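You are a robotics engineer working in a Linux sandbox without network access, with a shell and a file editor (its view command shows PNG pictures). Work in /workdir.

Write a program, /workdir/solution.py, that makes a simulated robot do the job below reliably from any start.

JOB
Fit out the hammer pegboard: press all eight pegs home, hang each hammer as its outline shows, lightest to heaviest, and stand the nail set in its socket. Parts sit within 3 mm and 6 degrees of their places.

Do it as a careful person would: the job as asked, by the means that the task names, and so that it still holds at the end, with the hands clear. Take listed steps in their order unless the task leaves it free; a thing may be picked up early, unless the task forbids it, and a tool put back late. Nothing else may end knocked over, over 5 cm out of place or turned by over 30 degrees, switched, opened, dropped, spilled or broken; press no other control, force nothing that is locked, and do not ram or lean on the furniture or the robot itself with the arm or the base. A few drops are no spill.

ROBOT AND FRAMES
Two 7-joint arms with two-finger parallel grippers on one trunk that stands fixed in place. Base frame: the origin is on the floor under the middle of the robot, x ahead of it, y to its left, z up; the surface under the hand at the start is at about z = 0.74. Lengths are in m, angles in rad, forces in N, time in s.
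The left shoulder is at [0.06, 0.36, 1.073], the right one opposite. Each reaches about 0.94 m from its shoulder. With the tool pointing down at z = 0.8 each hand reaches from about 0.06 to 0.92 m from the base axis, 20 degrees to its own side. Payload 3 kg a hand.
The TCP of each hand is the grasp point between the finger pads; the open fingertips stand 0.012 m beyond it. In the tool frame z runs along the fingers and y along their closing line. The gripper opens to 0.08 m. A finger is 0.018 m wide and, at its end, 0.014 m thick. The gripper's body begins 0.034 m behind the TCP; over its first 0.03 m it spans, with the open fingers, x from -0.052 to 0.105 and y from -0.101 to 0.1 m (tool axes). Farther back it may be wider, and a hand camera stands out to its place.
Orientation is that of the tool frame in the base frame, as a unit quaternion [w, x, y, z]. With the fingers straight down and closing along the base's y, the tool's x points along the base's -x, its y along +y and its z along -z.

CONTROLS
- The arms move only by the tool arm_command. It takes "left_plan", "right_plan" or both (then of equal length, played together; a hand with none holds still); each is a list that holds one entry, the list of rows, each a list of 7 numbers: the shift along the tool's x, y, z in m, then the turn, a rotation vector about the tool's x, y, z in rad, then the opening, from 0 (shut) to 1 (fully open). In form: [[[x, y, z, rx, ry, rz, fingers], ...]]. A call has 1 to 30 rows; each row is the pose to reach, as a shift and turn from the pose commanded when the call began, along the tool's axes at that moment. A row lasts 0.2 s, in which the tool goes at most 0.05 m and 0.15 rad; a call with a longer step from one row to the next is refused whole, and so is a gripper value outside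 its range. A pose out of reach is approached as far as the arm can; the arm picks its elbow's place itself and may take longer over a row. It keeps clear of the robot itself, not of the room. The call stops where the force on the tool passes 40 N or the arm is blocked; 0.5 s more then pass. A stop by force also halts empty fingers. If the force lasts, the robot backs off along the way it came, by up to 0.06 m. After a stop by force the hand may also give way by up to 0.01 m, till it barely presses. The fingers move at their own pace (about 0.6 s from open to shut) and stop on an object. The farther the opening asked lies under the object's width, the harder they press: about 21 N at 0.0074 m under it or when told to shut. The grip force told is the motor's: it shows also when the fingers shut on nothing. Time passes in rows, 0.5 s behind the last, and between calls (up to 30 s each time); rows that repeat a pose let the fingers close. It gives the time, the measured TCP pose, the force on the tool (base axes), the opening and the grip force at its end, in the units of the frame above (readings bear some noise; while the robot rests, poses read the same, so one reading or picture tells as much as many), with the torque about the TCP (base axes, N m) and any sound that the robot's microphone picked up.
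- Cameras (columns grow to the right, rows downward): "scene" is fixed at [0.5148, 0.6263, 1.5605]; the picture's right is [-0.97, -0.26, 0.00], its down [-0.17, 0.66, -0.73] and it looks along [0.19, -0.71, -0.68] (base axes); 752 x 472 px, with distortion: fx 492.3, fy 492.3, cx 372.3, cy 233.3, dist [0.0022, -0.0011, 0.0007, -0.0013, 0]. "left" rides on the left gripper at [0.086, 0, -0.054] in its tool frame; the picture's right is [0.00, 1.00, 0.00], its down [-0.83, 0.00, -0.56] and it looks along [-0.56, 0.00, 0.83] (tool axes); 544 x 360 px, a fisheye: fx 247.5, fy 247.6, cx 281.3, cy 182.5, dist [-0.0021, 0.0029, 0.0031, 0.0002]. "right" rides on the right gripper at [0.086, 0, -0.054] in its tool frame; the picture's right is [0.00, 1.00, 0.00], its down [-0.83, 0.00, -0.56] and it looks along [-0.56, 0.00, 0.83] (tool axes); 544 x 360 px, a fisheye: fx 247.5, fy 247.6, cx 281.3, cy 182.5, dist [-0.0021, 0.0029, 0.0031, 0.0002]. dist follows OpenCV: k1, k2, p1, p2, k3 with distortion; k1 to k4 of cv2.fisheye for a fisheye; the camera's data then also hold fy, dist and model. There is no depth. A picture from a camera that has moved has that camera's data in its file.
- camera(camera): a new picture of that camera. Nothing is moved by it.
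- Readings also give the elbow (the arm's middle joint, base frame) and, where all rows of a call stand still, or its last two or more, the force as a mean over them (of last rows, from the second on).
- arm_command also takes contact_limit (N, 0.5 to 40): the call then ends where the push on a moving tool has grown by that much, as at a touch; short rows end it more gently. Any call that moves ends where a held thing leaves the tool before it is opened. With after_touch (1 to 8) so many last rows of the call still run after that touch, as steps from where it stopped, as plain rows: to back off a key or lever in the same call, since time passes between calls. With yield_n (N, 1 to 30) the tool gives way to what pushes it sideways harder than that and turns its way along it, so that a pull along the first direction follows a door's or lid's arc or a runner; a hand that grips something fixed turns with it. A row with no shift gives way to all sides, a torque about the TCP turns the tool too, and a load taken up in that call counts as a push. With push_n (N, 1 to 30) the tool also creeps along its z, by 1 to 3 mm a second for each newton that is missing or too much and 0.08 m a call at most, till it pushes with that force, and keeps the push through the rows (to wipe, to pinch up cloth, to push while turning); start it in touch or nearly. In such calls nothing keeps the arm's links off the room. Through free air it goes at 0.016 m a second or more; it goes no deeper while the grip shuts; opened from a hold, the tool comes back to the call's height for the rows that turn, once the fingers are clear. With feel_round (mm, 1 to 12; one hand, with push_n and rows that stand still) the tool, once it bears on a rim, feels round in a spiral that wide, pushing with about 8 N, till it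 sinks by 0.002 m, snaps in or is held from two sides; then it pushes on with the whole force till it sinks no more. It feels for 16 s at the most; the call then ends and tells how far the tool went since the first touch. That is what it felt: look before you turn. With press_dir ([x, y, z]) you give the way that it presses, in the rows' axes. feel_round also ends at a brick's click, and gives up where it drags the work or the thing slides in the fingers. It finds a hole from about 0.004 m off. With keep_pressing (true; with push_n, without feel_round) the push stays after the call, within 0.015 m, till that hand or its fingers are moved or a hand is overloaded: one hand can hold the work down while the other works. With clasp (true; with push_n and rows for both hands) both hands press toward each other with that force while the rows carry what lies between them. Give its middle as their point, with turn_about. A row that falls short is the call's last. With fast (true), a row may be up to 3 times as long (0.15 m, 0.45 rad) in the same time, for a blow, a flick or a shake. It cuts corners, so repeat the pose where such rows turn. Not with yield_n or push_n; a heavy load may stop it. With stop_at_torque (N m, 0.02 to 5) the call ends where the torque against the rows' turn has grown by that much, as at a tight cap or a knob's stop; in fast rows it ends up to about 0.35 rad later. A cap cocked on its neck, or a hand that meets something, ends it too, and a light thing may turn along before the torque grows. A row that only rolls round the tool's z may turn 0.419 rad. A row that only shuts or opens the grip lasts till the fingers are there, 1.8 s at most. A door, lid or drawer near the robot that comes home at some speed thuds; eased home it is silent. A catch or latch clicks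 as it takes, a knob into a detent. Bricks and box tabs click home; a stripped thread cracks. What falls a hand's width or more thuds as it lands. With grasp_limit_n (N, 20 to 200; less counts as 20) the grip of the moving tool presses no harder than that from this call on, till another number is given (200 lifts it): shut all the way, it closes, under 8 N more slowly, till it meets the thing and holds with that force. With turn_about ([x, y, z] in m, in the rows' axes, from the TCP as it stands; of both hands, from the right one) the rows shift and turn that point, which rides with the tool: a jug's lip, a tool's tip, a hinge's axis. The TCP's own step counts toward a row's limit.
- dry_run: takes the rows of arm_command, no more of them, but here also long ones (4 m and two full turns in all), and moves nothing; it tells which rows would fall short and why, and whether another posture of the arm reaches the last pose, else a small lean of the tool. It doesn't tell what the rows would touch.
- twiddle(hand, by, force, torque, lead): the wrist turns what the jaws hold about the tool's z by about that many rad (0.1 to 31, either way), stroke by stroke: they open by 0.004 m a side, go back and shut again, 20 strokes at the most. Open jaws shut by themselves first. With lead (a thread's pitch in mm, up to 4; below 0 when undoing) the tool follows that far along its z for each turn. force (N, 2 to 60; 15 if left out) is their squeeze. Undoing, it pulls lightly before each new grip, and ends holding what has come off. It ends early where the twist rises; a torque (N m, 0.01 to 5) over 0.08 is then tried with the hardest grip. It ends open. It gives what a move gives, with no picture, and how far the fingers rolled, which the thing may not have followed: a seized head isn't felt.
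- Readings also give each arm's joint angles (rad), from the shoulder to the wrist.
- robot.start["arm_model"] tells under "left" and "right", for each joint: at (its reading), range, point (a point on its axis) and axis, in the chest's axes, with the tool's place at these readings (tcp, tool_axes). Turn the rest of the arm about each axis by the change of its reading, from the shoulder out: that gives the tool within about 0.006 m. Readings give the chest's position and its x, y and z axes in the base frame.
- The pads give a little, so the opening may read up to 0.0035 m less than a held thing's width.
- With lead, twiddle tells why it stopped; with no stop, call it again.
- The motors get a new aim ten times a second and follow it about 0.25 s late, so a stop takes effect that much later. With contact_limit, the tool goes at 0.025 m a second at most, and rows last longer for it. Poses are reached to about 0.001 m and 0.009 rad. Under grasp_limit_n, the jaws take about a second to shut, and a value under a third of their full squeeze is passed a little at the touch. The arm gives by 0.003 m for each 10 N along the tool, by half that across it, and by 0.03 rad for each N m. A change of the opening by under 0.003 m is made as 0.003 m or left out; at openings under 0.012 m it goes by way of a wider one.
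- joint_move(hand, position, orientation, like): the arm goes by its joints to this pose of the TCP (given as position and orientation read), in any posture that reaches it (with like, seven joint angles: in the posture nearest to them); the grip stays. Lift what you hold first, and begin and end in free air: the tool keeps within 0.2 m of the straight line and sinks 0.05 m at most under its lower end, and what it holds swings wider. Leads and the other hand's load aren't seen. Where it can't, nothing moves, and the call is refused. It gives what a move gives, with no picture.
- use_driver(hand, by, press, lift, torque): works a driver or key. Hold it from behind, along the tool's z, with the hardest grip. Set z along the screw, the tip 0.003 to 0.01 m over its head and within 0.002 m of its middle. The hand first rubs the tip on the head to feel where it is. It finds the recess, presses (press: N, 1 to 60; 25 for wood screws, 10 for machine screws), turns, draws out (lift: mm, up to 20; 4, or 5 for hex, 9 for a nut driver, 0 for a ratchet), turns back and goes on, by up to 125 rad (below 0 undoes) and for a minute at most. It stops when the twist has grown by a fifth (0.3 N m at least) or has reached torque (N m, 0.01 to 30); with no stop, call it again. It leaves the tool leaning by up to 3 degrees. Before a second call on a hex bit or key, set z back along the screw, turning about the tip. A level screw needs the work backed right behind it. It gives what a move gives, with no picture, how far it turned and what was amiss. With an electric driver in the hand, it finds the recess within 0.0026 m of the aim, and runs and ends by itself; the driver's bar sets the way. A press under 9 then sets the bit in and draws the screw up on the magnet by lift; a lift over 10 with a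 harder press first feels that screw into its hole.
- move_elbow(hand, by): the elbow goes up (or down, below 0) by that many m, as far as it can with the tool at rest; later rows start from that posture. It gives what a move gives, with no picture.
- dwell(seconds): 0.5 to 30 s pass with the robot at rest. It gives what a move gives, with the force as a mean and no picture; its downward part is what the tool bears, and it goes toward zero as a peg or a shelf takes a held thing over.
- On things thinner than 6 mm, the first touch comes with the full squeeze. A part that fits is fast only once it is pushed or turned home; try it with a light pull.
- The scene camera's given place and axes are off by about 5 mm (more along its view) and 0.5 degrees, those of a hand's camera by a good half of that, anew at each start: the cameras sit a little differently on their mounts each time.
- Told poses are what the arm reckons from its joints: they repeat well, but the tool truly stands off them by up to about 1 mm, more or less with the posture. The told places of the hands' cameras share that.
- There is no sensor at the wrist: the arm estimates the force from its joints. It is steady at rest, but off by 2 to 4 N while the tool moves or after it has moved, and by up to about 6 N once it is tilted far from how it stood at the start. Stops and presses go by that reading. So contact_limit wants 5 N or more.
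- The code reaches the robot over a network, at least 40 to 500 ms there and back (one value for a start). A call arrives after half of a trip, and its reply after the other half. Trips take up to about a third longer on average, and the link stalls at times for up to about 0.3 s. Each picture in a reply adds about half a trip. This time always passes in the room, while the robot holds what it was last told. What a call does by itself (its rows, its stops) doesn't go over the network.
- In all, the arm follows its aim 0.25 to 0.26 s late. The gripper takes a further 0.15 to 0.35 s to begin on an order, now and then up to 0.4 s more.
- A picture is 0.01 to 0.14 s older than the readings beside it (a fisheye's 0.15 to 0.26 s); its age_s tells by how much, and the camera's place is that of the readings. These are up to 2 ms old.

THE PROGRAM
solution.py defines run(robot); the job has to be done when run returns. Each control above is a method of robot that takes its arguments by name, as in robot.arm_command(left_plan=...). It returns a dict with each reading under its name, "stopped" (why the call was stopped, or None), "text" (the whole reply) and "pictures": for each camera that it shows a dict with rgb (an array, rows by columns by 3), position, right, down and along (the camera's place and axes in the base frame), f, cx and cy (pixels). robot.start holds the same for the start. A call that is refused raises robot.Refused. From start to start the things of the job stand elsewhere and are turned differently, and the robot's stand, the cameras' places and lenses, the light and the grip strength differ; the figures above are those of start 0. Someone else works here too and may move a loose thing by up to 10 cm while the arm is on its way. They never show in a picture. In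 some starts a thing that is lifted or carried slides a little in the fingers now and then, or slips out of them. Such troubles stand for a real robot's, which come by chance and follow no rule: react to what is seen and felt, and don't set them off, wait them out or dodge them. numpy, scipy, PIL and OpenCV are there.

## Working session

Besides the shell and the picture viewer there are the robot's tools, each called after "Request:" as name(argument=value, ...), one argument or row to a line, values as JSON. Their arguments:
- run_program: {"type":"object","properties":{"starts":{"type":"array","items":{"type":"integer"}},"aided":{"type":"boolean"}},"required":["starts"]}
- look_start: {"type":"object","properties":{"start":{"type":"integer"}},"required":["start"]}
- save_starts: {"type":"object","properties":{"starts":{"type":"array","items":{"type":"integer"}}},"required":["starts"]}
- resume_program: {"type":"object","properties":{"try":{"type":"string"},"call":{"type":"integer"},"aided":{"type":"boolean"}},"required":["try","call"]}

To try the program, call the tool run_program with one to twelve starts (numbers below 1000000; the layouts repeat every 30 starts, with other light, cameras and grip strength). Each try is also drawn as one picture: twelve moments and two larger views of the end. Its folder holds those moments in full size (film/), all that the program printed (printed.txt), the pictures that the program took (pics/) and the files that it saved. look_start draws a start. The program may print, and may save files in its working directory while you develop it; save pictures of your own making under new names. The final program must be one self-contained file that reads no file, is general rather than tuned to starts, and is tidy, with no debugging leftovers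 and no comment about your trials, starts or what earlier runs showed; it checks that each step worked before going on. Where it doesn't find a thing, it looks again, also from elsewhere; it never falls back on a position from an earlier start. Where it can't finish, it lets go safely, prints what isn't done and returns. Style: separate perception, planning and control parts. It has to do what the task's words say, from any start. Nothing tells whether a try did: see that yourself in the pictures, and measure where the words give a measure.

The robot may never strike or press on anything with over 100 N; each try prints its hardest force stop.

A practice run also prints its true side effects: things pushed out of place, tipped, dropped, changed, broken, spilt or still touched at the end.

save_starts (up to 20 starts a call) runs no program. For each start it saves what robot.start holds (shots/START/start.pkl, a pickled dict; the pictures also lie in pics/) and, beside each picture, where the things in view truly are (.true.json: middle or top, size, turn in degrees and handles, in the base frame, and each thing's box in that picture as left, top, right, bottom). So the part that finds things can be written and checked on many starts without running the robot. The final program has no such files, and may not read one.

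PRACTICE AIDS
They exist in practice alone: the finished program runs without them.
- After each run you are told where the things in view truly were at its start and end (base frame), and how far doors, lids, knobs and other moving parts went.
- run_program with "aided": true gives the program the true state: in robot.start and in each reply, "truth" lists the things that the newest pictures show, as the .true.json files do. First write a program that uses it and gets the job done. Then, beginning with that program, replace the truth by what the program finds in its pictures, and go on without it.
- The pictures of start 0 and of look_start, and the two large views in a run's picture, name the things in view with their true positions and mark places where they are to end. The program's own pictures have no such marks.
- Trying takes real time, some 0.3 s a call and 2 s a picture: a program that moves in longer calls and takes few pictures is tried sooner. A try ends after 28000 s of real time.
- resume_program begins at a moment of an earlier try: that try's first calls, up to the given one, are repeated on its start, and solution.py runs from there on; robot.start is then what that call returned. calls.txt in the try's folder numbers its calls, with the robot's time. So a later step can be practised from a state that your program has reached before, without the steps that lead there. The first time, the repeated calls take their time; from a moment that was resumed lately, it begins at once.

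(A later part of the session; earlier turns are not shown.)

```bash
cd /workdir && cat src/d_planning.py src/e_passages.py
```

```text
# ======================================================================================
# Planning
# ======================================================================================

class Kinematics:
    """An arm's geometry. Its methods work on many postures at once."""

    NEARLY_STRAIGHT = 0.55
    JOINT_GIVE = 3.4e-4    # rad for each N m
    BALL_RADII = np.array([75, 75, 80, 80, 80, 75, 60, 55, 55, 60, 58, 52, 52, 52, 52]) * MM

    def __init__(self, model, chest):
        self.zero = np.array(model["at"])
        self.low, self.high = np.array(model["range"]).T
        self.low[3] = self.NEARLY_STRAIGHT
        self.points = np.add(model["point"], chest)
        self.axes = model["axis"] / norm(model["axis"])[:, None]
        self.tool = shift(*np.add(model["tcp"], chest))
        self.tool[:3, :3] = Rotation.from_matrix(np.transpose(model["tool_axes"])).as_matrix()
        self.seeds = np.random.default_rng(0).uniform([-0.6, -0.3, -1, 1, -2.6, 0, -3.3],
                                                      [1.4, 1.2, 1, 2.4, 2.6, 1.4, 1.8], (36, 7))

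    def forward(self, postures):
        """The tool's poses, and a point and the direction of each joint's axis."""
        link = np.tile(np.eye(4), (len(postures), 1, 1))
        points, axes = [], []
        for point, axis, angles in zip(self.points, self.axes, (postures - self.zero).T[..., None, None]):
            points.append(link[:, :3] @ np.r_[point, 1])
            axes.append(link[:, :3, :3] @ axis)
            twist = np.zeros((4, 4))
            twist[:3, :3] = np.cross(np.eye(3), axis)
            twist[:3, 3] = np.cross(point, axis)
            link = link @ (np.eye(4) + np.sin(angles) * twist + (1 - np.cos(angles)) * (twist @ twist))
        return link @ self.tool, np.stack(points, 1), np.stack(axes, 1)

    def pose(self, posture):
        return self.forward(posture[None])[0][0]

    def balls(self, postures):
        """The middles of the balls that enclose the arm's links."""
        tools, points, axes = self.forward(postures)
        shoulder, elbow, wrist = points[:, 1], points[:, 3], points[:, 4]
        forearm, across = wrist - elbow, axes[:, 5]
        middles = [shoulder + share * (points[:, 2] - shoulder) for share in (0.4, 0.8)]
        middles += [elbow + side * axes[:, 3] for side in (-0.045, 0.045)]
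        middles += [elbow + share * forearm + aside * across
                    for share, aside in ((0.25, 0), (0.45, 0.01), (0.62, 0.045), (0.8, 0.07), (1, 0.075), (1, 0))]
        middles += [(wrist + placed(tools, [(0, 0, -0.207)])[:, 0]) / 2]
        return np.concatenate([np.stack(middles, 1), placed(tools, np.outer([-0.12, -0.16, -0.2, -0.245], [0, 0, 1]))], 1)

    def give(self, posture, force):
        """How far the tool is moved by a force on it."""
        tools, points, axes = self.forward(posture[None])
        effect = np.cross(axes[0], tools[0, :3, 3] - points[0])
        return self.JOINT_GIVE * effect.T @ (effect @ force)

    def margin(self, postures):
        return np.minimum(postures - self.low, self.high - postures)

    def solve(self, goals, postures, steps, ease=0.0, turn_weight=0.3):
        """Postures near the given ones that put the tool at the goals, and which of them do.

        ease draws the joints away from their limits on the way.
        """
        for count in range(steps, -1, -1):
            tools, points, axes = self.forward(postures)
            spin = np.cross(tools[:, :3, :3], goals[:, :3, :3], axis=1).sum(2) / 2
            angle = np.arctan2(norm(spin), ((tools[:, :3, :3] * goals[:, :3, :3]).sum((1, 2)) - 1) / 2)
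            error = np.c_[(goals - tools)[:, :3, 3], spin * (turn_weight * angle / (norm(spin) + 1e-12))[:, None]]
            if count == 0:
                return postures, norm(error) < MM
            effect = np.concatenate([np.cross(axes, tools[:, None, :3, 3] - points), turn_weight * axes], 2)
            jacobian = effect.transpose(0, 2, 1)
            drift = ease * (count > 5) * (np.exp(4 * (self.low - postures)) - np.exp(4 * (postures - self.high)))
            missing = error[..., None] - jacobian @ drift[..., None]
            change = drift + (effect @ np.linalg.solve(jacobian @ effect + 1e-5 * np.eye(6), missing))[..., 0]
            change *= np.minimum(1, 0.4 / (np.abs(change).max(1, keepdims=True) + 1e-9))
            postures = np.clip(postures + change, self.low, self.high)


class Room:
    """What a moving arm has to keep clear of, as blocks whose edges along z may be rounded."""

    HORIZON = 0.04
    GIVE_OF_TOPS = 3 * MM    # fingertips and parts come close to the table and the rack on purpose

    def __init__(self, scene):
        self.blocks = []
        for name, rings in FURNITURE.items():
            self.add(scene.board @ shift(z=-self.GIVE_OF_TOPS * (name in TOPS)), rings)
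        self.add(np.eye(4), ROBOT_STAND)
        for part in scene.standing():
            for paint, rings in part.shape.sections:
                self.add(part.pose, rings, paint != "steel", part)

    def add(self, pose, rings, rounded=False, owner=None):
        low, high = rings.min((0, 1)), rings.max((0, 1))
        half, frame = (high - low) / 2, pose @ shift(*(low + high) / 2)
        extent = np.abs(frame[:3, :3]) @ half
        corner = rounded * half[:2].min()
        self.blocks.append((inv(frame), half, corner, frame[:3, 3] - extent, frame[:3, 3] + extent, owner))

    def add_arm(self, kinematics, posture):
        for middle, radius in zip(kinematics.balls(posture[None])[0], kinematics.BALL_RADII):
            self.add(shift(*middle), np.array([[[-radius] * 3, [radius] * 3]]), rounded=True)
        self.add(kinematics.pose(posture), hand_points(FULL_OPENING)[None])
        self.add(shift(*kinematics.points[0]), ARM_BASE, rounded=True)

    def gaps(self, points, radii=0.0, without=None):
        """The least gap of each row of points or balls, up to the horizon."""
        def outside(excess):
            return norm(np.maximum(excess, 0)) + np.minimum(excess.max(1), 0)

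        flat = points.reshape(-1, 3)
        columns, reach = flat.T.copy(), self.HORIZON + np.max(radii)
        least, most = columns.min(1) - reach, columns.max(1) + reach
        gaps = np.full(len(flat), reach)
        for to_block, half, corner, low, high, owner in self.blocks:
            if (low < most).all() and (high > least).all() and not (owner and owner is without):
                near = np.flatnonzero(((columns > low[:, None] - reach) & (columns < high[:, None] + reach)).all(0))
                excess = np.abs(placed(to_block, flat[near])) - half
                sideways = outside(excess[:, :2] + corner) - corner
                gaps[near] = np.minimum(gaps[near], outside(np.c_[sideways, excess[:, 2]]))
        return np.minimum((gaps.reshape(points.shape[:-1]) - radii).min(-1), self.HORIZON)

    def gap_along(self, poses, points, without=None):
        dense = poses[:1] + [pose for start, end in zip(poses, poses[1:])
                             for pose in line(start, end, 1 + int(distance(start, end) / 0.007))]
        return self.gaps(placed(np.array(dense), points), without=without).min()


@dataclass
class Passage:
    """Poses that the tool goes through in straight lines."""
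    poses: list
    opening: float
    part: Part = None
    grasp: np.ndarray = None    # the tool in the part's frame
    carried: slice = None       # the poses between which the part has to stay clear as well
    cost: float = 0.0
    goal: np.ndarray = None     # where it leaves the part, in the board's frame
    posture: np.ndarray = None  # to begin in

    def sweeps(self):
        """Stretches of the way, each with the points of the tool's frame that have to stay clear along it."""
        if self.grasp is None:
            return [(self.poses, hand_points(self.opening))]
        empty, holding = (slice(2), slice(1, None)) if self.goal is None else (slice(-2, None), slice(-1))
        sweeps = [(self.poses[empty], hand_points(self.opening)), (self.poses[holding], hand_points(self.part.kind.width))]
        if self.carried:
            sweeps.append((self.poses[self.carried], placed(inv(self.grasp), self.part.kind.skin)))
        return sweeps


class Planner:
    """Chooses passages and routes for one arm in the room as it stands."""

    LEAST_MARGIN = 0.06
    LEAST_GAP = 1.5 * MM
    TRAVEL_GAP = 0.025
    STRIDE = 0.7
    DETOURS = [(0, 0, 0), (-0.04, 0, 0.04), (-0.1, 0, 0.06), (0, 0, 0.15), (-0.15, 0, 0.15), (-0.2, 0, 0.03),
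               (-0.15, 0, 0.3), (-0.28, 0, 0.2)]

    def __init__(self, kinematics, posture, room):
        self.kinematics, self.posture, self.room = kinematics, posture, room

    def ranked(self, passages, onward=None):
        """Yields the passages that the arm can take, the best first; onward is the posture that it needs next."""
        waiting = sorted(self._with_postures(passages, onward), key=lambda passage: passage.cost)
        checked = []
        while waiting or checked:
            if checked and (not waiting or checked[0].cost <= waiting[0].cost):
                yield checked.pop(0)
                continue
            passage = waiting.pop(0)
            gap = self.gap(passage)
            if gap > self.LEAST_GAP:
                passage.cost += 3 * np.exp(-gap / (2 * MM))
                checked = sorted(checked + [passage], key=lambda passage: passage.cost)

    def best(self, passages, onward=None):
        return next(self.ranked(passages, onward), None)

    def gap(self, passage):
        """The least gap that the hand and its load leave along a passage."""
        gap = np.inf
        for poses, points in passage.sweeps():
            if gap > 0:
                gap = min(gap, self.room.gap_along(poses, points, passage.part))
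        return gap

    def _with_postures(self, passages, onward):
        """Copies of the passages that are in reach, each with its best posture and the cost of that."""
        if not passages:
            return []
        arm = self.kinematics
        seeds = np.vstack([self.posture, self.posture if onward is None else onward, arm.seeds])
        goals = np.array([passage.poses for passage in passages])
        owner = np.arange(len(passages)).repeat(len(seeds))
        first, reached = arm.solve(goals[owner, 0], np.tile(seeds, (len(passages), 1)), 24, ease=0.6)
        last, cost = first, np.zeros(len(first))
        for index in range(goals.shape[1]):
            owner, first, last, cost = owner[reached], first[reached], last[reached], cost[reached]
            if not len(owner):
                return []
            before, (last, reached) = last, arm.solve(goals[owner, index], last, 5)
            margin, gap = arm.margin(last).min(1), self.room.gaps(arm.balls(last), arm.BALL_RADII)
            reached &= (margin > self.LEAST_MARGIN) & (gap > 0.01) & (np.abs(last - before).max(1) < 0.7)
            cost = np.maximum(cost, 2 * np.exp(-margin / 0.15) + 2 * np.exp(-gap / 0.012))
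        cost += 0.08 * norm(first - self.posture) + (0 if onward is None else 0.08 * norm(last - onward))
        cost += 2 * np.maximum(0, arm.points[1, 2] + 0.1 - arm.forward(first)[1][:, 3, 2])
        best = {owner[k]: k for k in np.argsort(-cost) if reached[k]}
        return [replace(passages[index], posture=first[k], cost=passages[index].cost + cost[k])
                for index, k in best.items()]

    def route(self, goal, points):
        """Postures that lead to a goal posture with these points of the tool's frame kept clear, or None.

        The first of them is reached by a straight line, and so is the goal from the last.
        """
        start, end = self.roomy(self.posture, points), self.roomy(goal, points)
        stops = self._between(start, end, points)
        if stops is None:
            halves = self._between(start, self.kinematics.zero, points), self._between(self.kinematics.zero, end, points)
            if halves[0] is not None and halves[1] is not None:
                stops = np.vstack([halves[0], halves[1][1:]])
        return stops

    def roomy(self, posture, points):
        """A posture at the end of a short straight way that leaves the travel gap, or as much of it as can be had."""
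        arm = self.kinematics
        tool = arm.pose(posture)
        ways = [(0, 0, 0)] + [length * np.array(way) for length in (0.025, 0.05, 0.08)
                              for way in ((-1, 0, 0), (0, 0, 1), (-0.7, 0, 0.7), -tool[:3, 2])]
        goals = np.array([shift(*way) @ tool for way in ways])
        postures, reached = arm.solve(goals, np.tile(posture, (len(ways), 1)), 6)
        reached &= self.room.gaps(arm.balls(postures), arm.BALL_RADII) > 0.01
        gaps = self.room.gaps(placed(goals, points))
        for index in np.argsort(0.03 * norm(ways) - np.minimum(gaps, self.TRAVEL_GAP)):
            if index == 0:
                return posture
            if reached[index] and self.room.gap_along([tool, goals[index]], points) > min(gaps[0], 0.005) - MM:
                return postures[index]

    def _between(self, start, end, points):
        """Stops on a blend of two postures that is bent to take the tool along a line or an arc."""
        arm = self.kinematics
        shares = np.linspace(0, 1, 25)[:, None]
        blend = start + shares * (end - start)
        ends = arm.forward(blend[[0, -1]])[0][:, :3, 3]
        best, best_slack = None, -0.4 * self.TRAVEL_GAP
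        for detour in self.DETOURS:
            aims = np.tile(np.eye(4), (len(shares), 1, 1))
            aims[:, :3, 3] = ends[0] + shares * (ends[1] - ends[0]) + np.sin(np.pi * shares) * detour
            curve = np.clip(arm.solve(aims, blend, 10, turn_weight=0)[0], arm.low + 0.05, arm.high - 0.05)
            gone = np.r_[0, np.cumsum(np.abs(np.diff(curve, axis=0)).max(1))]
            legs = max(int(gone[-1] / self.STRIDE) + 1, 3 if any(detour) else 1)
            stops = np.vstack([start, curve[np.searchsorted(gone, np.linspace(0, gone[-1], legs + 1)[1:-1])], end])
            slack = self._slack(stops, points)
            if slack > best_slack:
                best, best_slack = stops, slack
            if slack > -MM:
                break
        return best

    def _slack(self, stops, points):
        """By how much the way through these postures keeps the travel gap, which narrows toward tight ends."""
        arm = self.kinematics
        dense = np.vstack([np.linspace(a, b, 3 + int(np.abs(b - a).max() / 0.04)) for a, b in zip(stops, stops[1:])])
        spots = placed(arm.forward(dense)[0], points)
        gaps = np.minimum(self.room.gaps(spots), self.room.gaps(arm.balls(dense), arm.BALL_RADII))
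        wanted = [gaps[end] + 0.15 * norm(spots - spots[end]).max(1) for end in (0, -1)]
        wanted = np.minimum(np.minimum(*wanted), self.TRAVEL_GAP)
        return (gaps - wanted).min() if gaps.min() > min(gaps[0], gaps[-1], 0.01) - 2 * MM else -np.inf


END_ON = -np.pi / 2
HOVER = 0.07
TIP_GAP = 2.5 * MM
FINGER_PLAY = 16 * MM
PEG_GRIP_DEPTH = 28 * MM
PEG_ROLLS = np.radians([90, -90, 60, -60, 120, -120, 0, 180])
LOOK_GAP = 0.012    # between a peg's tip and the board for the last look
HANDLE_OUT = shift(z=-0.02) @ turn(y=0.02) @ shift(z=0.02)    # keeps the handle off the board till it is let go
HANGING_DEPTHS = {"yellow": 60 * MM, "green": 72 * MM, "black": 74 * MM, "white": 72 * MM}


def grasp_at(depth, lean, offset=0.0, camera_over_top=False):
    """The tool in a part's frame: so far from the top, its fingers leaning from square-on toward the top."""
    return shift(-offset, 0, -depth) @ turn(y=np.pi / 2 - lean) @ turn(z=np.pi * camera_over_top)


def low_grasp(part, board, depth, lean, camera_over_top=False):
    """A grasp of a part with the fingertips just over the top that it lies on, or short of the board."""
    spot = placed(inv(board) @ part.pose, (0, 0, -depth))
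    room = min(spot[2] - top_under(spot), max(part.kind.rest_height, 11 * MM * (part.kind is NAIL_SET)))
    tips = (12 * np.cos(lean) + 9 * abs(np.sin(lean))) * MM + TIP_GAP
    return grasp_at(depth, lean, np.clip(tips - room, 0, 0.8 * tips), camera_over_top)


def homing_grasps(part, board):
    """The grasps in which a part can go home, each with a cost."""
    if part.kind in HAMMERS:    # under the pegs, with the palm tipped away from them and the camera over the head
        return [(low_grasp(part, board, HANGING_DEPTHS[part.kind.badge], lean, True), 0) for lean in (0.47, 0.36)]
    if part.kind is NAIL_SET:    # with the fingertips on the cap, which leaves the palm room before the pegs
        return [(low_grasp(part, board, depth * MM, lean), 0.5 * abs(lean) + cost)
                for depth, cost in ((11, 0), (8, 0.3)) for lean in (0, 0.15, -0.15, -0.3)]
    if is_upright(part.pose):
        return [(grasp_at(PEG_GRIP_DEPTH, END_ON + tilt), 2 * abs(tilt)) for tilt in (0, 0.12, -0.12, 0.24, -0.24)]
    return [(low_grasp(part, board, 22 * MM, lean, over), 0)
            for lean, over in ((-0.9, False), (-1.0, False), (-0.4, True), (-0.5, True))]


def carrying_grasps(part, board):
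    """The grasps in which a part hangs about level, each with a cost."""
    depth = part.kind.balance if part.kind in HAMMERS else 0.02
    return [(low_grasp(part, board, depth + extra, lean, over), 40 * extra)
            for extra in (0, 0.01, 0.02) for lean, over in ((0, False), (0.15, True), (0.5, True))]


def opening_for(kind):
    return kind.width + FINGER_PLAY * (1 if kind is PEG else 1.5)


def moved(pose, board, x=0.0, y=0.0, z=0.0):
    """A pose shifted along the board's axes."""
    return shift(*board[:3, :3] @ [x, y, z]) @ pose


def backed(tool, by=HOVER):
    return tool @ shift(z=-by)


def picking_passages(part, pose, grasp, board, cost=0.0):
    """To a part that has this pose, and away with it: off its pegs, straight up, or out from under what is over it."""
    tool, opening = pose @ grasp, opening_for(part.kind)
    if part.home is not None:
        rise, aside = way_over_knobs(part, grasp)
        off = moved(board @ part.home @ grasp, board, 0, aside, rise)
        poses = [moved(tool, board, x=-0.085), tool, moved(tool, board, z=4 * MM), off, moved(off, board, x=-0.11)]
        return [Passage(poses, opening, part, grasp, slice(3, None), cost)]
    if is_upright(pose):
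        spun = [pose @ turn(z=angle) @ grasp for angle in np.radians(np.arange(0, 360, 45))]
        return [Passage([backed(tool, 0.08), tool, moved(tool, board, z=0.085)], opening, part, grasp, None, cost)
                for tool in spun]
    lifts = (((0, 10), (0, 20), (0, 80)), ((-8, 6), (-10, 20), (-10, 80)), ((-8, 6), (-50, 15), (-50, 80)))
    return [Passage([backed(tool), tool] + [moved(tool, board, x * MM, 0, z * MM) for x, z in lift],
                    opening, part, grasp, slice(2, None), cost + 0.1 * index) for index, lift in enumerate(lifts)]


def dragging_passages(part, board):
    """To the far end of a lying part, and back with it along the top, well short of the table's edge."""
    passages, kind = [], part.kind
    for share, lean, over, length in product((0.45, 0.57, 0.7), (0, 0.4), (False, True), (0.07, 0.05, 0.03)):
        grasp = low_grasp(part, board, share * kind.length, lean, over)
        poses = [shift(*-pulled * part.pose[:2, 2]) @ part.pose @ grasp for pulled in (0, 0.3 * length, length)]
        if placed(inv(board) @ part.pose, (0, 0, -kind.balance - length))[0] > FURNITURE["table"][..., 0].min() + 0.12:
            passages.append(Passage([backed(poses[0])] + poses, opening_for(kind), part, grasp, slice(2, None),
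                                    share + lean - 20 * length))
    return passages


def laying_passage(part, pose, grasp, board, cost=0.0):
    """Down with a part to this pose, and away without it."""
    tool = pose @ grasp
    return Passage([moved(tool, board, z=0.06), moved(tool, board, z=0.022), tool, backed(tool)],
                   opening_for(part.kind), part, grasp, slice(2), cost, inv(board) @ pose)


def pressing_passage(part, home, grasp, board, cost=0.0):
    """Straight into a hole, on till the palm bears on the knob, and straight back."""
    tenon, palm_gap = PEG.length - PEG_STANDS_OUT, PALM_DEPTH + grasp[2, 3]
    outs = (tenon + 0.07, tenon + LOOK_GAP, -max(palm_gap, 0), 0.07)
    return Passage([board @ home @ shift(z=out) @ grasp for out in outs],
                   opening_for(PEG), part, grasp, slice(2), cost, home)


def pushing_passages(part, board):
    """With shut fingers against the knob of a peg that is in its hole."""
    tips = grasp_at(-12 * MM, END_ON)
    return [Passage([board @ part.home @ shift(z=out) @ turn(z=roll) @ tips for out in (0.07, 0.016, 0, 0.07)], 0.0, part)
            for roll in PEG_ROLLS]


def hanging_passage(part, home, grasp, board, cost=0.0):
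    """In over the knobs of the pegs, down onto their shanks, and away."""
    rise, aside = way_over_knobs(part, grasp)
    offsets = ((-0.11, aside, rise), (-0.08, aside, rise), (0, aside, rise), (0, 0, 3 * MM), (0, 0, 0), (-0.085, 0, 0))
    return Passage([board @ shift(*offset) @ home @ HANDLE_OUT @ grasp for offset in offsets],
                   opening_for(part.kind), part, grasp, slice(3), cost, home)


def standing_passage(part, home, grasp, board, cost=0.0):
    """Over the socket, down into it, and away."""
    tool = board @ home @ grasp
    over = moved(tool, board, z=SOCKET_TOP + 6 * MM + NAIL_SET.length - home[2, 3])
    poses = [moved(over, board, x=-0.075), moved(over, board, x=-0.03), over, tool, moved(tool, board, x=-0.07)]
    return Passage(poses, opening_for(NAIL_SET), part, grasp, slice(3), cost, home)


def way_over_knobs(part, grasp):
    """The rise and sideways shift with which a held hammer and its hand pass the pegs with the widest gap."""
    points = placed(part.kind.home, np.vstack([part.kind.skin, placed(grasp, hand_points(part.kind.width))]))
    points = points[points[:, 0] > -PEG_STANDS_OUT - 0.01]
    knobs = HOLES[np.argsort(abs(HOLES[:, 1] - part.kind.home[1, 3]))[:2], 1:]
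    ways = np.mgrid[-3:3.1:0.5, 5:25].reshape(2, -1).T * MM
    gaps = norm(points[:, None, None, 1:] + ways[:, None] - knobs).min((0, 2))
    aside, rise = ways[np.argmax(gaps - 0.03 * np.abs(ways).sum(1))]
    return rise, aside


def homing_passage(part, goal, grasp, board, cost=0.0):
    passage = {PEG: pressing_passage, NAIL_SET: standing_passage}.get(part.kind, hanging_passage)
    return passage(part, goal, grasp, board, cost)


def homing_passages(part, home, grasp, board, cost=0.0):
    """The passages that take a part, held in this grasp, to its home; a peg may go in at any roll."""
    return [homing_passage(part, home @ turn(z=roll), grasp, board, cost)
            for roll in (PEG_ROLLS if part.kind is PEG else [0])]


def rest_posture(kinematics, posture):
    """A posture that keeps an arm out of the other one's way."""
    rest = shift(0.35, 0.5 * np.sign(kinematics.points[0, 1]), 1.2) @ turn(y=np.pi)
    return kinematics.solve(rest[None], posture[None], 30, ease=0.6)[0][0]


def resting_poses(kind, board):
    """Places where a part can be laid down, head toward the board, each with a cost: the rack first."""
    on_rack = [(shift(x), 0) for x in (-0.11, -0.08, -0.14)]
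    on_table = [(shift(x, y), 0.3 + abs(y))
                for x in (-0.08, -0.11) for y in (-0.115, 0.115, -0.15, 0.15, -0.2, 0.2, -0.26, 0.26)]
    drop = shift(z=max(9 * MM - kind.rest_height, 0))    # room for the fingertips under a thin part
    return [(drop @ laid_down(board, kind, board @ place @ LYING), cost) for place, cost in on_rack + on_table]


def looking_passages(target, board, span):
    """Single poses from which a hand's camera looks at a point from so far."""
    passages = []
    for pitch in (-0.3, 0, 0.3):
        for yaw in (0, 0.5, -0.5):
            tool = moved(shift(*target), board) @ turn(z=yaw) @ turn(y=np.pi - pitch)
            along = tool[:3, :3] @ CAMERA_ALONG
            tool[:3, 3] -= span * along + tool[:3, :3] @ CAMERA_PLACE
            passages.append(Passage([tool], FULL_OPENING, cost=0.5 * (abs(pitch) + abs(yaw))))
    return passages


def best_homings(planners, part, home, board):
    """Yields arms with the best passage home for each grasp, the best first."""
    passages = [passage for grasp, cost in homing_grasps(part, board)
                for passage in homing_passages(part, home, grasp, board, cost)]
    seen = set()
    for arm, passage in merge(*[zip(repeat(arm), planner.ranked(passages)) for arm, planner in planners.items()],
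                              key=lambda choice: choice[1].cost):
        if (arm, id(passage.grasp)) not in seen:
            seen.add((arm, id(passage.grasp)))
            yield arm, passage


def plan_fetch(planners, parts, home, board):
    """An arm and its passage to pick one of these like parts in a grasp that takes it home, or None."""
    for arm, homing in best_homings(planners, parts[0], home, board):
        picks = [pick for part in parts for pick in picking_passages(part, part.pose, homing.grasp, board)]
        pick = planners[arm].best(picks, homing.posture)
        if pick:
            return arm, pick


def best_choice(planners, passages):
    """The arm and the passage that are best for it, or None."""
    choices = [(arm, planner.best(passages)) for arm, planner in planners.items()]
    return min([choice for choice in choices if choice[1]], key=lambda choice: choice[1].cost, default=None)


def plan_relay(planners, part, home, board):
    """An arm, its passage to pick a part, and a pose to lay it in from where it can be fetched; or None."""
    picks = [(arm, planner.best(picking_passages(part, part.pose, grasp, board, cost)))
             for arm, planner in planners.items() for grasp, cost in carrying_grasps(part, board)]
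    picks = sorted([choice for choice in picks if choice[1]], key=lambda choice: choice[1].cost)
    for taker, homing in best_homings(planners, part, home, board) if picks else ():
        retakes = [picking_passages(part, pose, homing.grasp, board, cost)[0]
                   for pose, cost in resting_poses(part.kind, board)]
        for retake in planners[taker].ranked(retakes, homing.posture):
            rest = retake.poses[1] @ inv(homing.grasp)
            for arm, pick in picks:
                if planners[arm].best([laying_passage(part, rest, pick.grasp, board)]):
                    return arm, pick, rest
```

```bash
cd /workdir && cat src/f_control.py && cat dev/mk.sh dev/mkx.sh dev/hook.py 2>/dev/null; ls dev
```

```text
# ======================================================================================
# Control
# ======================================================================================

class Arm:
    """One arm with its hand and its camera."""

    MOST_ROWS = 30

    def __init__(self, robot, side):
        self.robot, self.side = robot, side
        self.kinematics = Kinematics(robot.start["arm_model"][side], robot.start["chest position"])
        self._note(robot.start)
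        self.fingers = min(self.opening / FULL_OPENING, 1.0)
        self.aim, self.free_force = self.pose, self.force
        self.trail = []    # the poses through which the hand came to where it is
        self.part = self.grasp = None
        self.snaps = 0
        picture = robot.start["pictures"][side]
        self.mount = calibrate_mount(picture, inv(self.pose) @ told_camera_pose(picture))

    def _note(self, reply):
        self.pose = shift(*reply[f"{self.side}_position"])
        self.pose[:3, :3] = Rotation.from_quat(np.roll(reply[f"{self.side}_orientation"], -1)).as_matrix()
        self.posture = np.array(reply[f"{self.side}_joint angles"])
        self.opening = reply[f"{self.side}_opening"]
        self.force = np.array(reply[f"{self.side}_wrist_force"])

    def _listen(self, reply):
        self.snaps += sum(text.startswith("heard") and "snap" in text for text in reply["text"].splitlines())

    def _call(self, control, **arguments):
        """Calls a control of the robot and keeps its readings; tells why it was stopped, if it was."""
        try:
            reply = control(**arguments)
        except self.robot.Refused as refusal:
            raise Setback(f"the {self.side} arm refused a move: {refusal}")
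        self._note(reply)
        self._listen(reply)
        if self.part and not self.holds(self.part.kind):
            self.part, self.aim = None, self.pose
            raise Slip("it slipped out of the fingers")
        return reply["stopped"]

    def _play(self, steps, **options):
        rows = [[float(value) for value in (*six, self.fingers)] for six in steps]
        return self._call(self.robot.arm_command, **{f"{self.side}_plan": [rows]}, **options)

    def _shares(self, whole, pace):
        count = min(int(max(norm(whole[:3]) / pace, norm(whole[3:]) / 0.07)) + 1, self.MOST_ROWS)
        return np.linspace(0, 1, count + 1)[1:, None]

    def _reach(self, goal, pace):
        for _ in range(3):
            whole = step_between(self.aim, goal)
            stopped = self._play(self._shares(whole, pace) * whole)
            arrived = not stopped and distance(self.pose, goal) < 2.5 * MM
            self.aim = goal if arrived else self.pose
            if arrived:
                return
            if stopped:
                break
        raise Setback(f"the {self.side} hand fell short of its aim ({stopped or 'out of reach'})")

    def glide(self, goal, pace=0.02):
        """Goes straight to a pose through free air."""
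        self.trail.append(self.aim)
        self._reach(goal, pace)
        self.free_force = self.force

    def feel(self, goal, pace=0.003, touch=9.0):
        """Goes straight toward a pose, ever slower, till it touches something; tells how far it stayed short."""
        self.trail.append(self.aim)
        whole = step_between(self.aim, goal)
        shares = 1 - (1 - self._shares(whole, pace / 1.6)) ** 1.6
        if self._play(shares * whole, contact_limit=touch):
            whole *= step_between(self.aim, self.pose)[:3] @ whole[:3] / (whole[:3] @ whole[:3])
        self.aim = self.aim @ step(whole)
        return distance(self.pose, goal)

    def press(self, direction, force, rows=5, aside=np.zeros(3), **options):
        """Bears on something along a direction, with a shift across it; both are given in the base frame."""
        way = [float(value) for value in direction @ self.pose[:3, :3]]
        across = (aside - direction * (aside @ direction)) @ self.pose[:3, :3]
        shares = np.minimum(np.arange(1, rows + 1) / 4, 1)[:, None]
        self._play(shares * np.r_[across, 0, 0, 0], push_n=force, press_dir=way, **options)
        self.aim = self.pose

    def snap_in(self, direction):
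        """Presses till a snap is heard, and tells whether it was. It steers so as to leave no load across the push."""
        snaps = self.snaps
        for force, rows in ((28, 15), (30, 30)):
            if self.snaps == snaps:
                load = self.force - self.free_force
                aside = self.kinematics.give(self.posture, direction * force + load)
                self.press(direction, force, rows, aside)
        return self.snaps > snaps

    def leave(self, *way):
        """Gets out of a tight place: through these poses, else the way it came."""
        self.trail = list(way[::-1]) or self.trail
        while self.trail:
            goal = self.trail.pop()
            try:
                self._reach(goal, 0.008)
            except Slip:
                self.trail.append(goal)
                raise

    def swing(self, posture):
        """Goes by the joints to a posture."""
        goal = self.kinematics.pose(posture)
        orientation = np.roll(Rotation.from_matrix(goal[:3, :3]).as_quat(), 1)
        self.trail = []
        stopped = self._call(self.robot.joint_move, hand=self.side, position=goal[:3, 3].tolist(),
                             orientation=orientation.tolist(), like=posture.tolist())
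        self.aim = self.pose if stopped else goal
        if stopped:
            raise Setback(f"the {self.side} arm was stopped on its way ({stopped})")

    def open(self, opening):
        self.part = None
        if abs(opening / FULL_OPENING - self.fingers) > 0.01:
            self.fingers = opening / FULL_OPENING
            self._play(np.zeros((3, 6)))

    def shut(self):
        self.fingers = 0.0
        self._play(np.zeros((5, 6)))

    def holds(self, kind):
        return 0.5 * kind.width < self.opening < 1.4 * kind.width

    def look(self):
        self._call(self.robot.dwell, seconds=0.5)
        reply = self.robot.camera(camera=self.side)
        self._listen(reply)
        return hand_view(reply["pictures"][self.side], self.pose, self.mount, self.opening)

    def points(self):
        """The hand and its load, in the tool's frame."""
        load = [placed(inv(self.grasp), self.part.kind.skin)] if self.part else []
        return np.vstack([hand_points(self.opening)] + load)
#!/bin/sh
cd /workdir; cat src/[a-z]_*.py > solution.py
[ "$1" = final ] || cat dev/hook.py >> solution.py
python3 -m py_compile solution.py && wc -l solution.py
#!/bin/sh
cd /workdir; cat src/[a-z]_*.py dev/hook.py dev/resume.py dev/$1 > solution.py; python3 -m py_compile solution.py


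# ---------------- dev hook ----------------
import pickle, time, traceback
np.set_printoptions(precision=1, suppress=True, linewidth=200)
import builtins, sys
TRACE = open('trace.txt', 'w')
def print(*a, **k):
    builtins.print(*a, file=TRACE, flush=True)
    if sys._getframe(1).f_code.co_name in ('attempt', 'run', 'finish'): builtins.print(f"#{STATE['n']}", *a)
LOG = []; STATE = {'truth': None, 't': 0, 'job': None, 'n': 0}
class Spy:
    def __init__(s, r): s.r = r; s.start = r.start; s.Refused = r.Refused
    def __getattr__(s, name):
        def call(**kw):
            rep = getattr(s.r, name)(**kw); STATE['n'] += 1
            if rep.get('truth') and name == 'camera': STATE['truth'] = rep['truth']
            STATE['t'] = rep.get('t', STATE['t'])
            LOG.append((name, kw, {k: v for k, v in rep.items() if k != 'arm_model'}))
            h = kw.get('hand') or ('left' if 'left_plan' in kw else 'right' if 'right_plan' in kw else None)
            snd = [l for l in rep.get('text', '').split('\n') if 'sound' in l or 'microph' in l or 'heard' in l]
            if h:
                x = {k: v for k, v in kw.items() if k in ('contact_limit', 'push_n', 'feel_round')}
                e = '' if name != 'joint_move' else ' dq %.2f' % np.abs(np.array(kw['like']) - rep[h + '_joint angles']).max()
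                print(f"  #{STATE['n']} t={STATE['t']:.0f} {name[:5]} {h[0]} {np.array(rep[h+'_position'])*1000} F{rep[h+'_wrist_force']} o{rep[h+'_opening']*1000:.1f} {x or ''}{e} {(rep['stopped'] or '').split(';')[0].split('hand): ')[-1][:150]} {snd or ''}")
            elif snd: print('  sound', snd)
            return rep
        return call
def truth_pose(kind, near):
    key = {'walnut': 'peg', 'red': 'nail set'}.get(kind.badge, kind.badge)
    P = kind.shape.points; c = (P.min(0) + P.max(0)) / 2; mine = placed(near, c)
    T = [t for t in STATE['truth'] or [] if key in t['name'] and 'board' not in t['name']]
    if not T: return ''
    t = min(T, key=lambda t: norm(np.array(t['centre']) - mine))
    return f"err {(mine - t['centre'])*1000} truth {np.array(t['centre'])*1000} yaw {t['yaw']} tilt {t['tilt']}"
def wrap(name, show):
    f = globals()[name]
    def g(*a, **k):
        t = time.process_time(); r = f(*a, **k); print(f'{name} {show(r, *a)} ({time.process_time()-t:.1f}s)'); return r
    globals()[name] = g
fs = lambda f: f's={f.support:.2f} v={f.visible:.2f}'
wrap('fit_board', lambda f, *a: f'{fs(f)} {f.pose[:3,3]*1000} yaw {np.degrees(f.pose[1,0]):.2f}')
wrap('search_resting', lambda f, v, sc, p: f'{p.kind.badge} {fs(f)} ' + (truth_pose(p.kind, f.pose) if f.pose is not None else ''))
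wrap('fit_held', lambda f, v, tool, k, g: f'{k.badge} {fs(f)} moved {step_between(tool@inv(g)@shift(*g[:3,3]), f.pose@shift(*g[:3,3]))*[1e3,1e3,1e3,57.3,57.3,57.3]} {truth_pose(k, f.pose)}')
wrap('fit_placed', lambda f, v, sc, p, pose: f'{p.kind.badge} {fs(f)} off {step_between(pose, f.pose)*[1e3,1e3,1e3,57.3,57.3,57.3]} {truth_pose(p.kind, f.pose)}')
wrap('plan_fetch', lambda r, *a: r and f'{r[0].side} {r[1].part.kind.badge} cost {r[1].cost:.2f}')
wrap('misplacement', lambda r, *a: f'{r:.2f}')
wrap('best_choice', lambda r, *a: r and f'{r[0].side} cost {r[1].cost:.2f}')
wrap('plan_relay', lambda r, *a: r and f'{r[0].side} cost {r[1].cost:.2f}')
_update = Job.update
def update(self, views, wanted=()):
    parts = list(dict.fromkeys([*wanted, *self.loose(self.tools)])); old = [p.pose for p in parts]; _update(self, views, wanted)
    print('seen', STATE.pop('fr', ''))
    for k, (part, o) in enumerate(zip(parts, old)):
        d = None if o is None or part.pose is None else step_between(o, part.pose)*[1e3,1e3,1e3,57.3,57.3,57.3]
        if k == 0 or d is None or abs(d).max() > 5: print('update', part.kind.badge, 'LOST' if part.pose is None else 'FOUND' if d is None else d, '' if part.pose is None else truth_pose(part.kind, part.pose))
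Job.update = update
_gap = Planner.gap
def gap(self, p):
    g = _gap(self, p)
    if __import__('sys')._getframe(1).f_code.co_name != 'ranked': print(f'gap {g*1000:.1f}')
    return g
Planner.gap = gap
_fr = fit_resting
def fit_resting(views, scene, part, guess, reach):
    f = _fr(views, scene, part, guess, reach)
    if reach == 12: STATE.setdefault('fr', []).append(f'{part.kind.badge[:2]} {f.support:.2f}/{f.visible:.2f}')
    return f
_run = run
def run(robot):
    STATE['truth'] = robot.start.get('truth')
    try: _run(Spy(robot))
    except Exception: traceback.print_exc(file=__import__('sys').stdout)
    pickle.dump((robot.start, LOG), open('log.pkl', 'wb'))
    print('calls', STATE['n'], 't', STATE['t'], 'cpu', time.process_time())
T.py
ba1.py
ba2.py
ba3.pkl
ba3.py
ba4.pkl
ba4.py
ba5.py
ba6.py
base.py
boardcams.pkl
cam.py
e1.py
e2.py
e3.py
e4.py
e5.py
e6.py
e7.py
e8.py
ev.py
ev1.py
ev2.py
ext1.py
ext2.py
ext3.py
fin.py
hook.py
kin.py
kinb.py
m1.py
m2.py
m3.py
m4.py
mk.sh
mkx.sh
mode
mont.py
p1.py
p2.py
p3.py
p4.py
p5.py
p6.py
p7.py
pp.py
prof.pkl
q1.py
q2.py
q3.py
q4.py
q5.py
q6.py
q7.py
r1.py
resume.py
s1.py
s2.py
s3.py
sb.sh
show.sh
src_013
src_014
src_015
startcams.pkl
sweep.py
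t1.py
t2.py
x_cal.py
x_press.py
```

```bash
cd /workdir && cat src/g_job.py
```

```text
# ======================================================================================
# The job
# ======================================================================================

class Job:
    TRIES = 7
    OUTLOOKS = [(-0.1, 0.14, 0.3), (-0.1, -0.14, 0.3), (-0.2, 0.25, 0.22), (-0.2, -0.36, 0.22), (-0.15, 0, 0.2),
                (-0.08, 0.25, 0.2), (-0.08, -0.3, 0.2), (-0.27, 0.08, 0.18), (-0.27, -0.15, 0.18), (-0.15, -0.5, 0.3)]

    def __init__(self, robot):
        self.arms = [Arm(robot, side) for side in ("left", "right")]
        self.rests = {arm: rest_posture(arm.kinematics, arm.posture) for arm in self.arms}
        self.pegs = [Part(PEG) for _ in PEG_HOMES]
        self.hammers, self.nail_set = [Part(kind) for kind in HAMMERS], Part(NAIL_SET)
        self.tools = self.hammers + [self.nail_set]
        self.scene = Scene(None, self.pegs + self.tools)

    def run(self):
        if not self.attempt("finding the board", self.find_board):
            print("Not done: the board was not found, so nothing was moved.")
            return
        self.attempt("finding the parts", self.find_parts)
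        for _ in range(2):
            for title, action, target in self.open_steps():
                self.attempt(title, action, target)
            self.attempt("last look", self.inspect)
            if not self.open_steps():
                break
        for arm in self.arms:
            self.attempt("clearing the hands", self.retire, arm)
        undone = [title for title, _, _ in self.open_steps()]
        print(f"Not done: {', '.join(undone)}." if undone else "Done: the pegs, the hammers and the nail set are home.")

    def open_steps(self):
        """What is still to do, in its order. The row of pegs ends at the side that the arms reach best."""
        holes = list(enumerate(PEG_HOMES, 1))[::-1 if self.scene.board[1, 3] > 0 else 1]
        steps = [(f"peg {number} from the left", self.press_peg, home) for number, home in holes
                 if not any(peg.done and peg.home is home for peg in self.pegs)]
        steps += [(part.kind.name, self.hang, part) for part in self.hammers if not part.done]
        return steps + [(NAIL_SET.name, self.stand, self.nail_set)] * (not self.nail_set.done)

    def attempt(self, title, action, *arguments):
        """Tries a step till it works, backing out after each setback; tells whether it did."""
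        for _ in range(self.TRIES):
            try:
                for arm in self.arms:
                    arm.leave()
                action(*arguments)
                return True
            except Setback as setback:
                print(f"{title}: {setback}")
        return False

    # ---- Looking

    def find_board(self):
        views = [arm.look() for arm in self.arms]
        self.scene.board = search_board(views)
        fit = fit_board(views, self.scene, 0.012, 10)
        if fit.support < SEEN:
            for arm in self.arms:
                arm.leave(shift(-0.02, 0, 0.015) @ arm.aim @ turn(y=-0.05))
            raise Setback("it doesn't show from here")
        self.set_board(fit.pose)
        self.update(views)

    def find_parts(self):
        views = [view for outlook in self.OUTLOOKS[:2] for view in self.look_at(*outlook)]
        fit = fit_board(views, self.scene, 0.005, 8)
        if fit.support >= SEEN:
            self.set_board(fit.pose)
        self.update(views)

    def set_board(self, pose):
        """Stands the board on the table, and takes the pegs to be in their rack till a near look tells otherwise."""
        self.scene.board = shift(z=TABLE_HEIGHT - pose[2, 3]) @ pose
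        for peg, place in zip(self.pegs, RACK_PLACES):
            peg.pose = self.scene.board @ place

    def look_at(self, x, y, span, z=0.04):
        """A list with a hand's view of a point of the board's frame, empty if no hand gets there."""
        target = placed(self.scene.board, (x, y, z))
        for arm in self.arms[::1 if y > 0 else -1]:
            passage = self.planner(arm).best(looking_passages(target, self.scene.board, span))
            if passage:
                self.travel(arm, passage)
                return [arm.look()]
        return []

    def update(self, views, wanted=()):
        """Renews the poses of the loose tools and the wanted parts: near where they were, else anywhere.

        A wanted part that should show and doesn't is lost; another stays an obstacle till it is seen elsewhere.
        """
        doubtful = {}
        for part in dict.fromkeys([*wanted, *self.loose(self.tools)]):
            fit = Fit(None, 0.0, 1.0) if part.pose is None else fit_resting(views, self.scene, part, part.pose, 12)
            if fit.visible > 0.2 and fit.support < SURE:
                doubtful[part] = fit
            elif fit.visible > (0.2 if part in wanted else 0.5):
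                part.pose = fit.pose
        for part, near in doubtful.items():
            far = search_resting(views, self.scene, part)
            if far.visible > 0.3 and far.support >= max(SEEN, near.support + 0.15):
                part.pose = far.pose
            elif part in wanted:
                part.pose = near.pose if near.support >= SEEN else None

    def loose(self, parts):
        return [part for part in parts if part.home is None and all(arm.part is not part for arm in self.arms)]

    def look_around(self, wanted):
        """Looks over the bench from one place after another till none of these parts is lost."""
        for count, outlook in enumerate(self.OUTLOOKS):
            lost = [part for part in wanted if part.pose is None]
            if lost and (count < 2 or lost == wanted):
                self.update(self.look_at(*outlook), lost)

    def look_closely(self, part):
        x, y, _ = placed(inv(self.scene.board) @ part.pose, (0, 0, -part.kind.length / 2))
        self.update(self.look_at(x, y, 0.2), [part])

    def check_grasp(self, arm):
        """Looks at the held part and renews its place in the hand; returns the view with that part masked."""
        view, part = arm.look(), arm.part
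        fit = fit_held(view, arm.pose, part.kind, arm.grasp)
        if fit.support < SEEN * 0.9:
            raise Setback("it doesn't show in the hand as it should")
        arm.grasp = inv(fit.pose) @ arm.pose
        view.fingers |= view.cover(part.shape, fit.pose, 4)
        return view

    def board_in(self, view):
        """The board as a hand's camera has it, which cancels what that camera is off by."""
        fit = fit_board([view], self.scene, 0.003, 8)
        if fit.support < SEEN:
            raise Setback("the board doesn't show as it should")
        return fit.pose

    def judge(self, view, part, board, leeway):
        """Notes how a part that was put at home sits there, or that it is gone."""
        fit = fit_placed(view, self.scene, part, board @ part.home)
        if fit.visible < 0.15:
            return
        if fit.support < SEEN * 0.8:
            part.lose()
            return
        part.pose = self.scene.board @ inv(board) @ fit.pose
        part.done = misplacement(part.kind, board @ part.home, fit.pose) < leeway

    def inspect(self):
        """Looks whether all that was put at home is still there."""
        self.put_down()
        for side in (1, -1):
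            for view, part in product(self.look_at(-0.03, 0.13 * side, 0.27, 0.24), self.tools):
                if part.home is not None and part.home[1, 3] * side > 0:
                    self.judge(view, part, self.board_in(view), 2)

    # ---- Getting about

    def other(self, arm):
        return self.arms[arm is self.arms[0]]

    def planner(self, arm, other_parked=True):
        room, other = Room(self.scene), self.other(arm)
        room.add_arm(other.kinematics, self.rests[other] if other_parked else other.posture)
        return Planner(arm.kinematics, arm.posture, room)

    def planners(self):
        return {arm: self.planner(arm) for arm in self.arms}

    def go(self, arm, posture):
        stops = self.planner(arm, other_parked=False).route(posture, arm.points())
        if stops is None:
            raise Setback(f"no clear way for the {arm.side} arm")
        if distance(arm.pose, arm.kinematics.pose(stops[0])) > 0.01:
            arm.leave(arm.kinematics.pose(stops[0]))
        for stop in stops[1:]:
            arm.swing(stop)

    def park(self, arm):
        if norm(arm.posture - self.rests[arm]) > 0.3:
            self.go(arm, self.rests[arm])

    def travel(self, arm, passage):
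        """Takes an arm to the start of a passage, with the other one out of its way."""
        self.park(self.other(arm))
        self.go(arm, passage.posture)
        if distance(arm.pose, passage.poses[0]) > 0.005:
            arm.leave(passage.poses[0])

    def retire(self, arm):
        self.put_down()
        self.park(arm)

    # ---- Handling

    def grip(self, arm, passage):
        """Follows a passage till the fingers hold its part; gives the poses that are left of it."""
        part, expected = passage.part, passage.part.pose
        arm.open(passage.opening)
        self.travel(arm, passage)
        if part.home is None:
            self.update([arm.look()], [part])
        if part.pose is None:
            raise Setback("it is not where it was")
        passage = replace(passage, poses=[part.pose @ inv(expected) @ pose for pose in passage.poses])
        change = step_between(arm.aim, passage.poses[0])
        if norm(change[:3]) > 0.015 or norm(change[3:]) > 0.1 or self.planner(arm).gap(passage) < MM:
            raise Setback("things lie otherwise than they did")
        hover, grip, *onward = passage.poses
        arm.glide(line(hover, grip, 2)[0])
        if arm.feel(grip) > 3 * MM:
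            raise Setback("the fingers met something on their way")
        arm.shut()
        if not arm.holds(part.kind):
            arm.open(passage.opening)
            raise Setback("the fingers didn't close on it")
        part.lose()
        arm.part, arm.grasp = part, passage.grasp
        return onward

    def pick(self, arm, passage):
        arm.leave(*self.grip(arm, passage))

    def drag(self, arm, passage):
        arm.feel(self.grip(arm, passage)[-1], 0.004)
        passage.part.pose = arm.pose @ inv(passage.grasp)
        arm.open(passage.opening)
        arm.leave(backed(arm.aim))

    def lay(self, arm, places):
        """Lays the held part down at one of these poses, which come with their costs."""
        part, board = arm.part, self.scene.board
        passage = self.planner(arm).best([laying_passage(part, pose, arm.grasp, board, cost) for pose, cost in places])
        if passage is None:
            raise Setback("no place to lay it down")
        self.travel(arm, passage)
        self.check_grasp(arm)
        _, near, down, away = laying_passage(part, board @ passage.goal, arm.grasp, board).poses
        arm.glide(near, 0.01)
        if arm.feel(down, 0.002) > 8 * MM and is_upright(passage.goal):
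            arm.press(-board[:3, 2], 10, feel_round=4)
        part.pose = board @ passage.goal
        arm.open(passage.opening)
        arm.leave(away)

    def put_down(self):
        for arm in self.arms:
            if arm.part:
                racked = [(place, 0) for place in self.scene.free_rack_places() if arm.part.kind is PEG]
                self.lay(arm, racked + resting_poses(arm.part.kind, self.scene.board))

    def rearrange(self, part, home):
        """Lays a part where it can be fetched from, or at least drags it to where it can be picked."""
        planners, board = self.planners(), self.scene.board
        relay = plan_relay(planners, part, home, board)
        if relay:
            arm, pick, rest = relay
            self.pick(arm, pick)
            self.lay(arm, [(rest, 0)])
            return
        drag = best_choice(planners, dragging_passages(part, board))
        if drag is None:
            self.look_closely(part)
            raise Setback("no grasp takes it home")
        self.drag(*drag)

    def take(self, parts, home):
        """Picks one of these like parts in a grasp that takes it home, and tells with which arm."""
        self.put_down()
        for _ in range(3):
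            self.look_around(parts)
            found = [part for part in parts if part.pose is not None]
            if not found:
                raise Setback("it is nowhere to be seen")
            lying = [part for part in found if not is_upright(part.pose)]
            for group in [[part for part in found if part not in lying]] + [[part] for part in lying]:
                plan = group and plan_fetch(self.planners(), group, home, self.scene.board)
                if plan:
                    self.pick(*plan)
                    return plan[0]
            if lying:
                self.rearrange(lying[0], home)
        raise Setback("no grasp takes it home")

    def bring(self, parts, home):
        """Brings one of these parts before its home; gives the arm, the passage there and the board, as seen from near."""
        arm = next((arm for arm in self.arms if arm.part in parts), None) or self.take(parts, home)
        passage = self.planner(arm).best(homing_passages(arm.part, home, arm.grasp, self.scene.board))
        if passage is None:
            self.put_down()
            raise Setback("no way home in that grasp")
        self.travel(arm, passage)
        arm.glide(passage.poses[1])
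        board = self.board_in(self.check_grasp(arm))
        if self.planner(arm).gap(homing_passage(arm.part, passage.goal, arm.grasp, self.scene.board)) < 0:
            raise Setback("it has slid in the fingers")
        return arm, homing_passage(arm.part, passage.goal, arm.grasp, board), board

    def release(self, arm, passage, home, board=None):
        """Lets go of a part at its home, draws back and looks how it sits; a part put there often is judged less strictly."""
        part = arm.part
        part.home, part.pose, part.placings = home, self.scene.board @ home, part.placings + 1
        arm.open(passage.opening)
        arm.leave(shift(*(passage.poses[-1] - passage.poses[-2])[:3, 3]) @ arm.aim)
        view = arm.look()
        leeway = 0.8 + 0.1 * part.placings if part.kind in HAMMERS else 1.5
        self.judge(view, part, self.board_in(view) if board is None else board, leeway)
        if not part.done:
            raise Setback("it isn't at its place" if part.home is None else "it doesn't sit right")

    # ---- The steps

    def press_peg(self, home):
        begun = [peg for peg in self.pegs if peg.home is home]
        if begun:
            self.push_home(begun[0])
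            return
        arm, passage, board = self.bring([peg for peg in self.pegs if peg.home is None], home)
        peg, inward = arm.part, board[:3, 0]

        def depth():
            return placed(inv(board) @ arm.pose @ inv(arm.grasp), (0, 0, -PEG.length))[0]

        arm.glide(moved(passage.poses[1], board, x=LOOK_GAP - 4 * MM))
        arm.feel(passage.poses[2], 0.002)
        for options in ({}, {"feel_round": 4}):
            if depth() < 4 * MM:
                arm.press(inward, 12, **options)
        if depth() < 4 * MM:
            raise Setback("it didn't find its hole")
        snapped = arm.snap_in(inward)
        if not snapped:
            self.check_grasp(arm)
            if depth() < 7 * MM:
                raise Setback("it didn't go into its hole")
        self.release(arm, passage, home)
        if not snapped:
            peg.done = False
            raise Setback("it didn't snap in")

    def push_home(self, peg):
        push = best_choice(self.planners(), pushing_passages(peg, self.scene.board))
        if push is None:
            raise Setback("no way to push it")
        arm, passage = push
        arm.shut()
        self.travel(arm, passage)
        arm.glide(passage.poses[1])
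        arm.feel(passage.poses[2], 0.0015)
        peg.placings += 1
        snapped = arm.snap_in(self.scene.board[:3, 0])
        arm.leave()
        arm.open(opening_for(PEG) * 2)
        view = arm.look()
        self.judge(view, peg, self.board_in(view), 1.5 if snapped else 0.3 + 0.15 * peg.placings)
        if not peg.done:
            raise Setback("it still isn't home")

    def hang(self, part):
        pegs = [peg for peg in self.pegs if peg.done and abs(peg.home[1, 3] - part.kind.home[1, 3]) < 0.035]
        if len(pegs) < 2:
            return
        arm, passage, board = self.bring([part], part.kind.home)
        _, before, inside, over, home, _ = passage.poses
        arm.glide(before)
        if arm.feel(inside, 0.005) > 4 * MM:
            raise Setback("it met a peg on its way in")
        arm.feel(over, 0.003, touch=7)
        arm.feel(home, 0.001, touch=5)
        self.release(arm, passage, part.kind.home, board)

    def stand(self, part):
        if part.home is not None:
            self.inspect()
            return
        arm, passage, board = self.bring([part], part.kind.home)
        _, _, over, home, _ = passage.poses
        arm.glide(over)
        if arm.feel(moved(home, board, z=-3 * MM), 0.003) > 12 * MM:
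            raise Setback("it didn't go into its socket")
        self.release(arm, passage, part.kind.home, board)


def run(robot):
    Job(robot).run()
```

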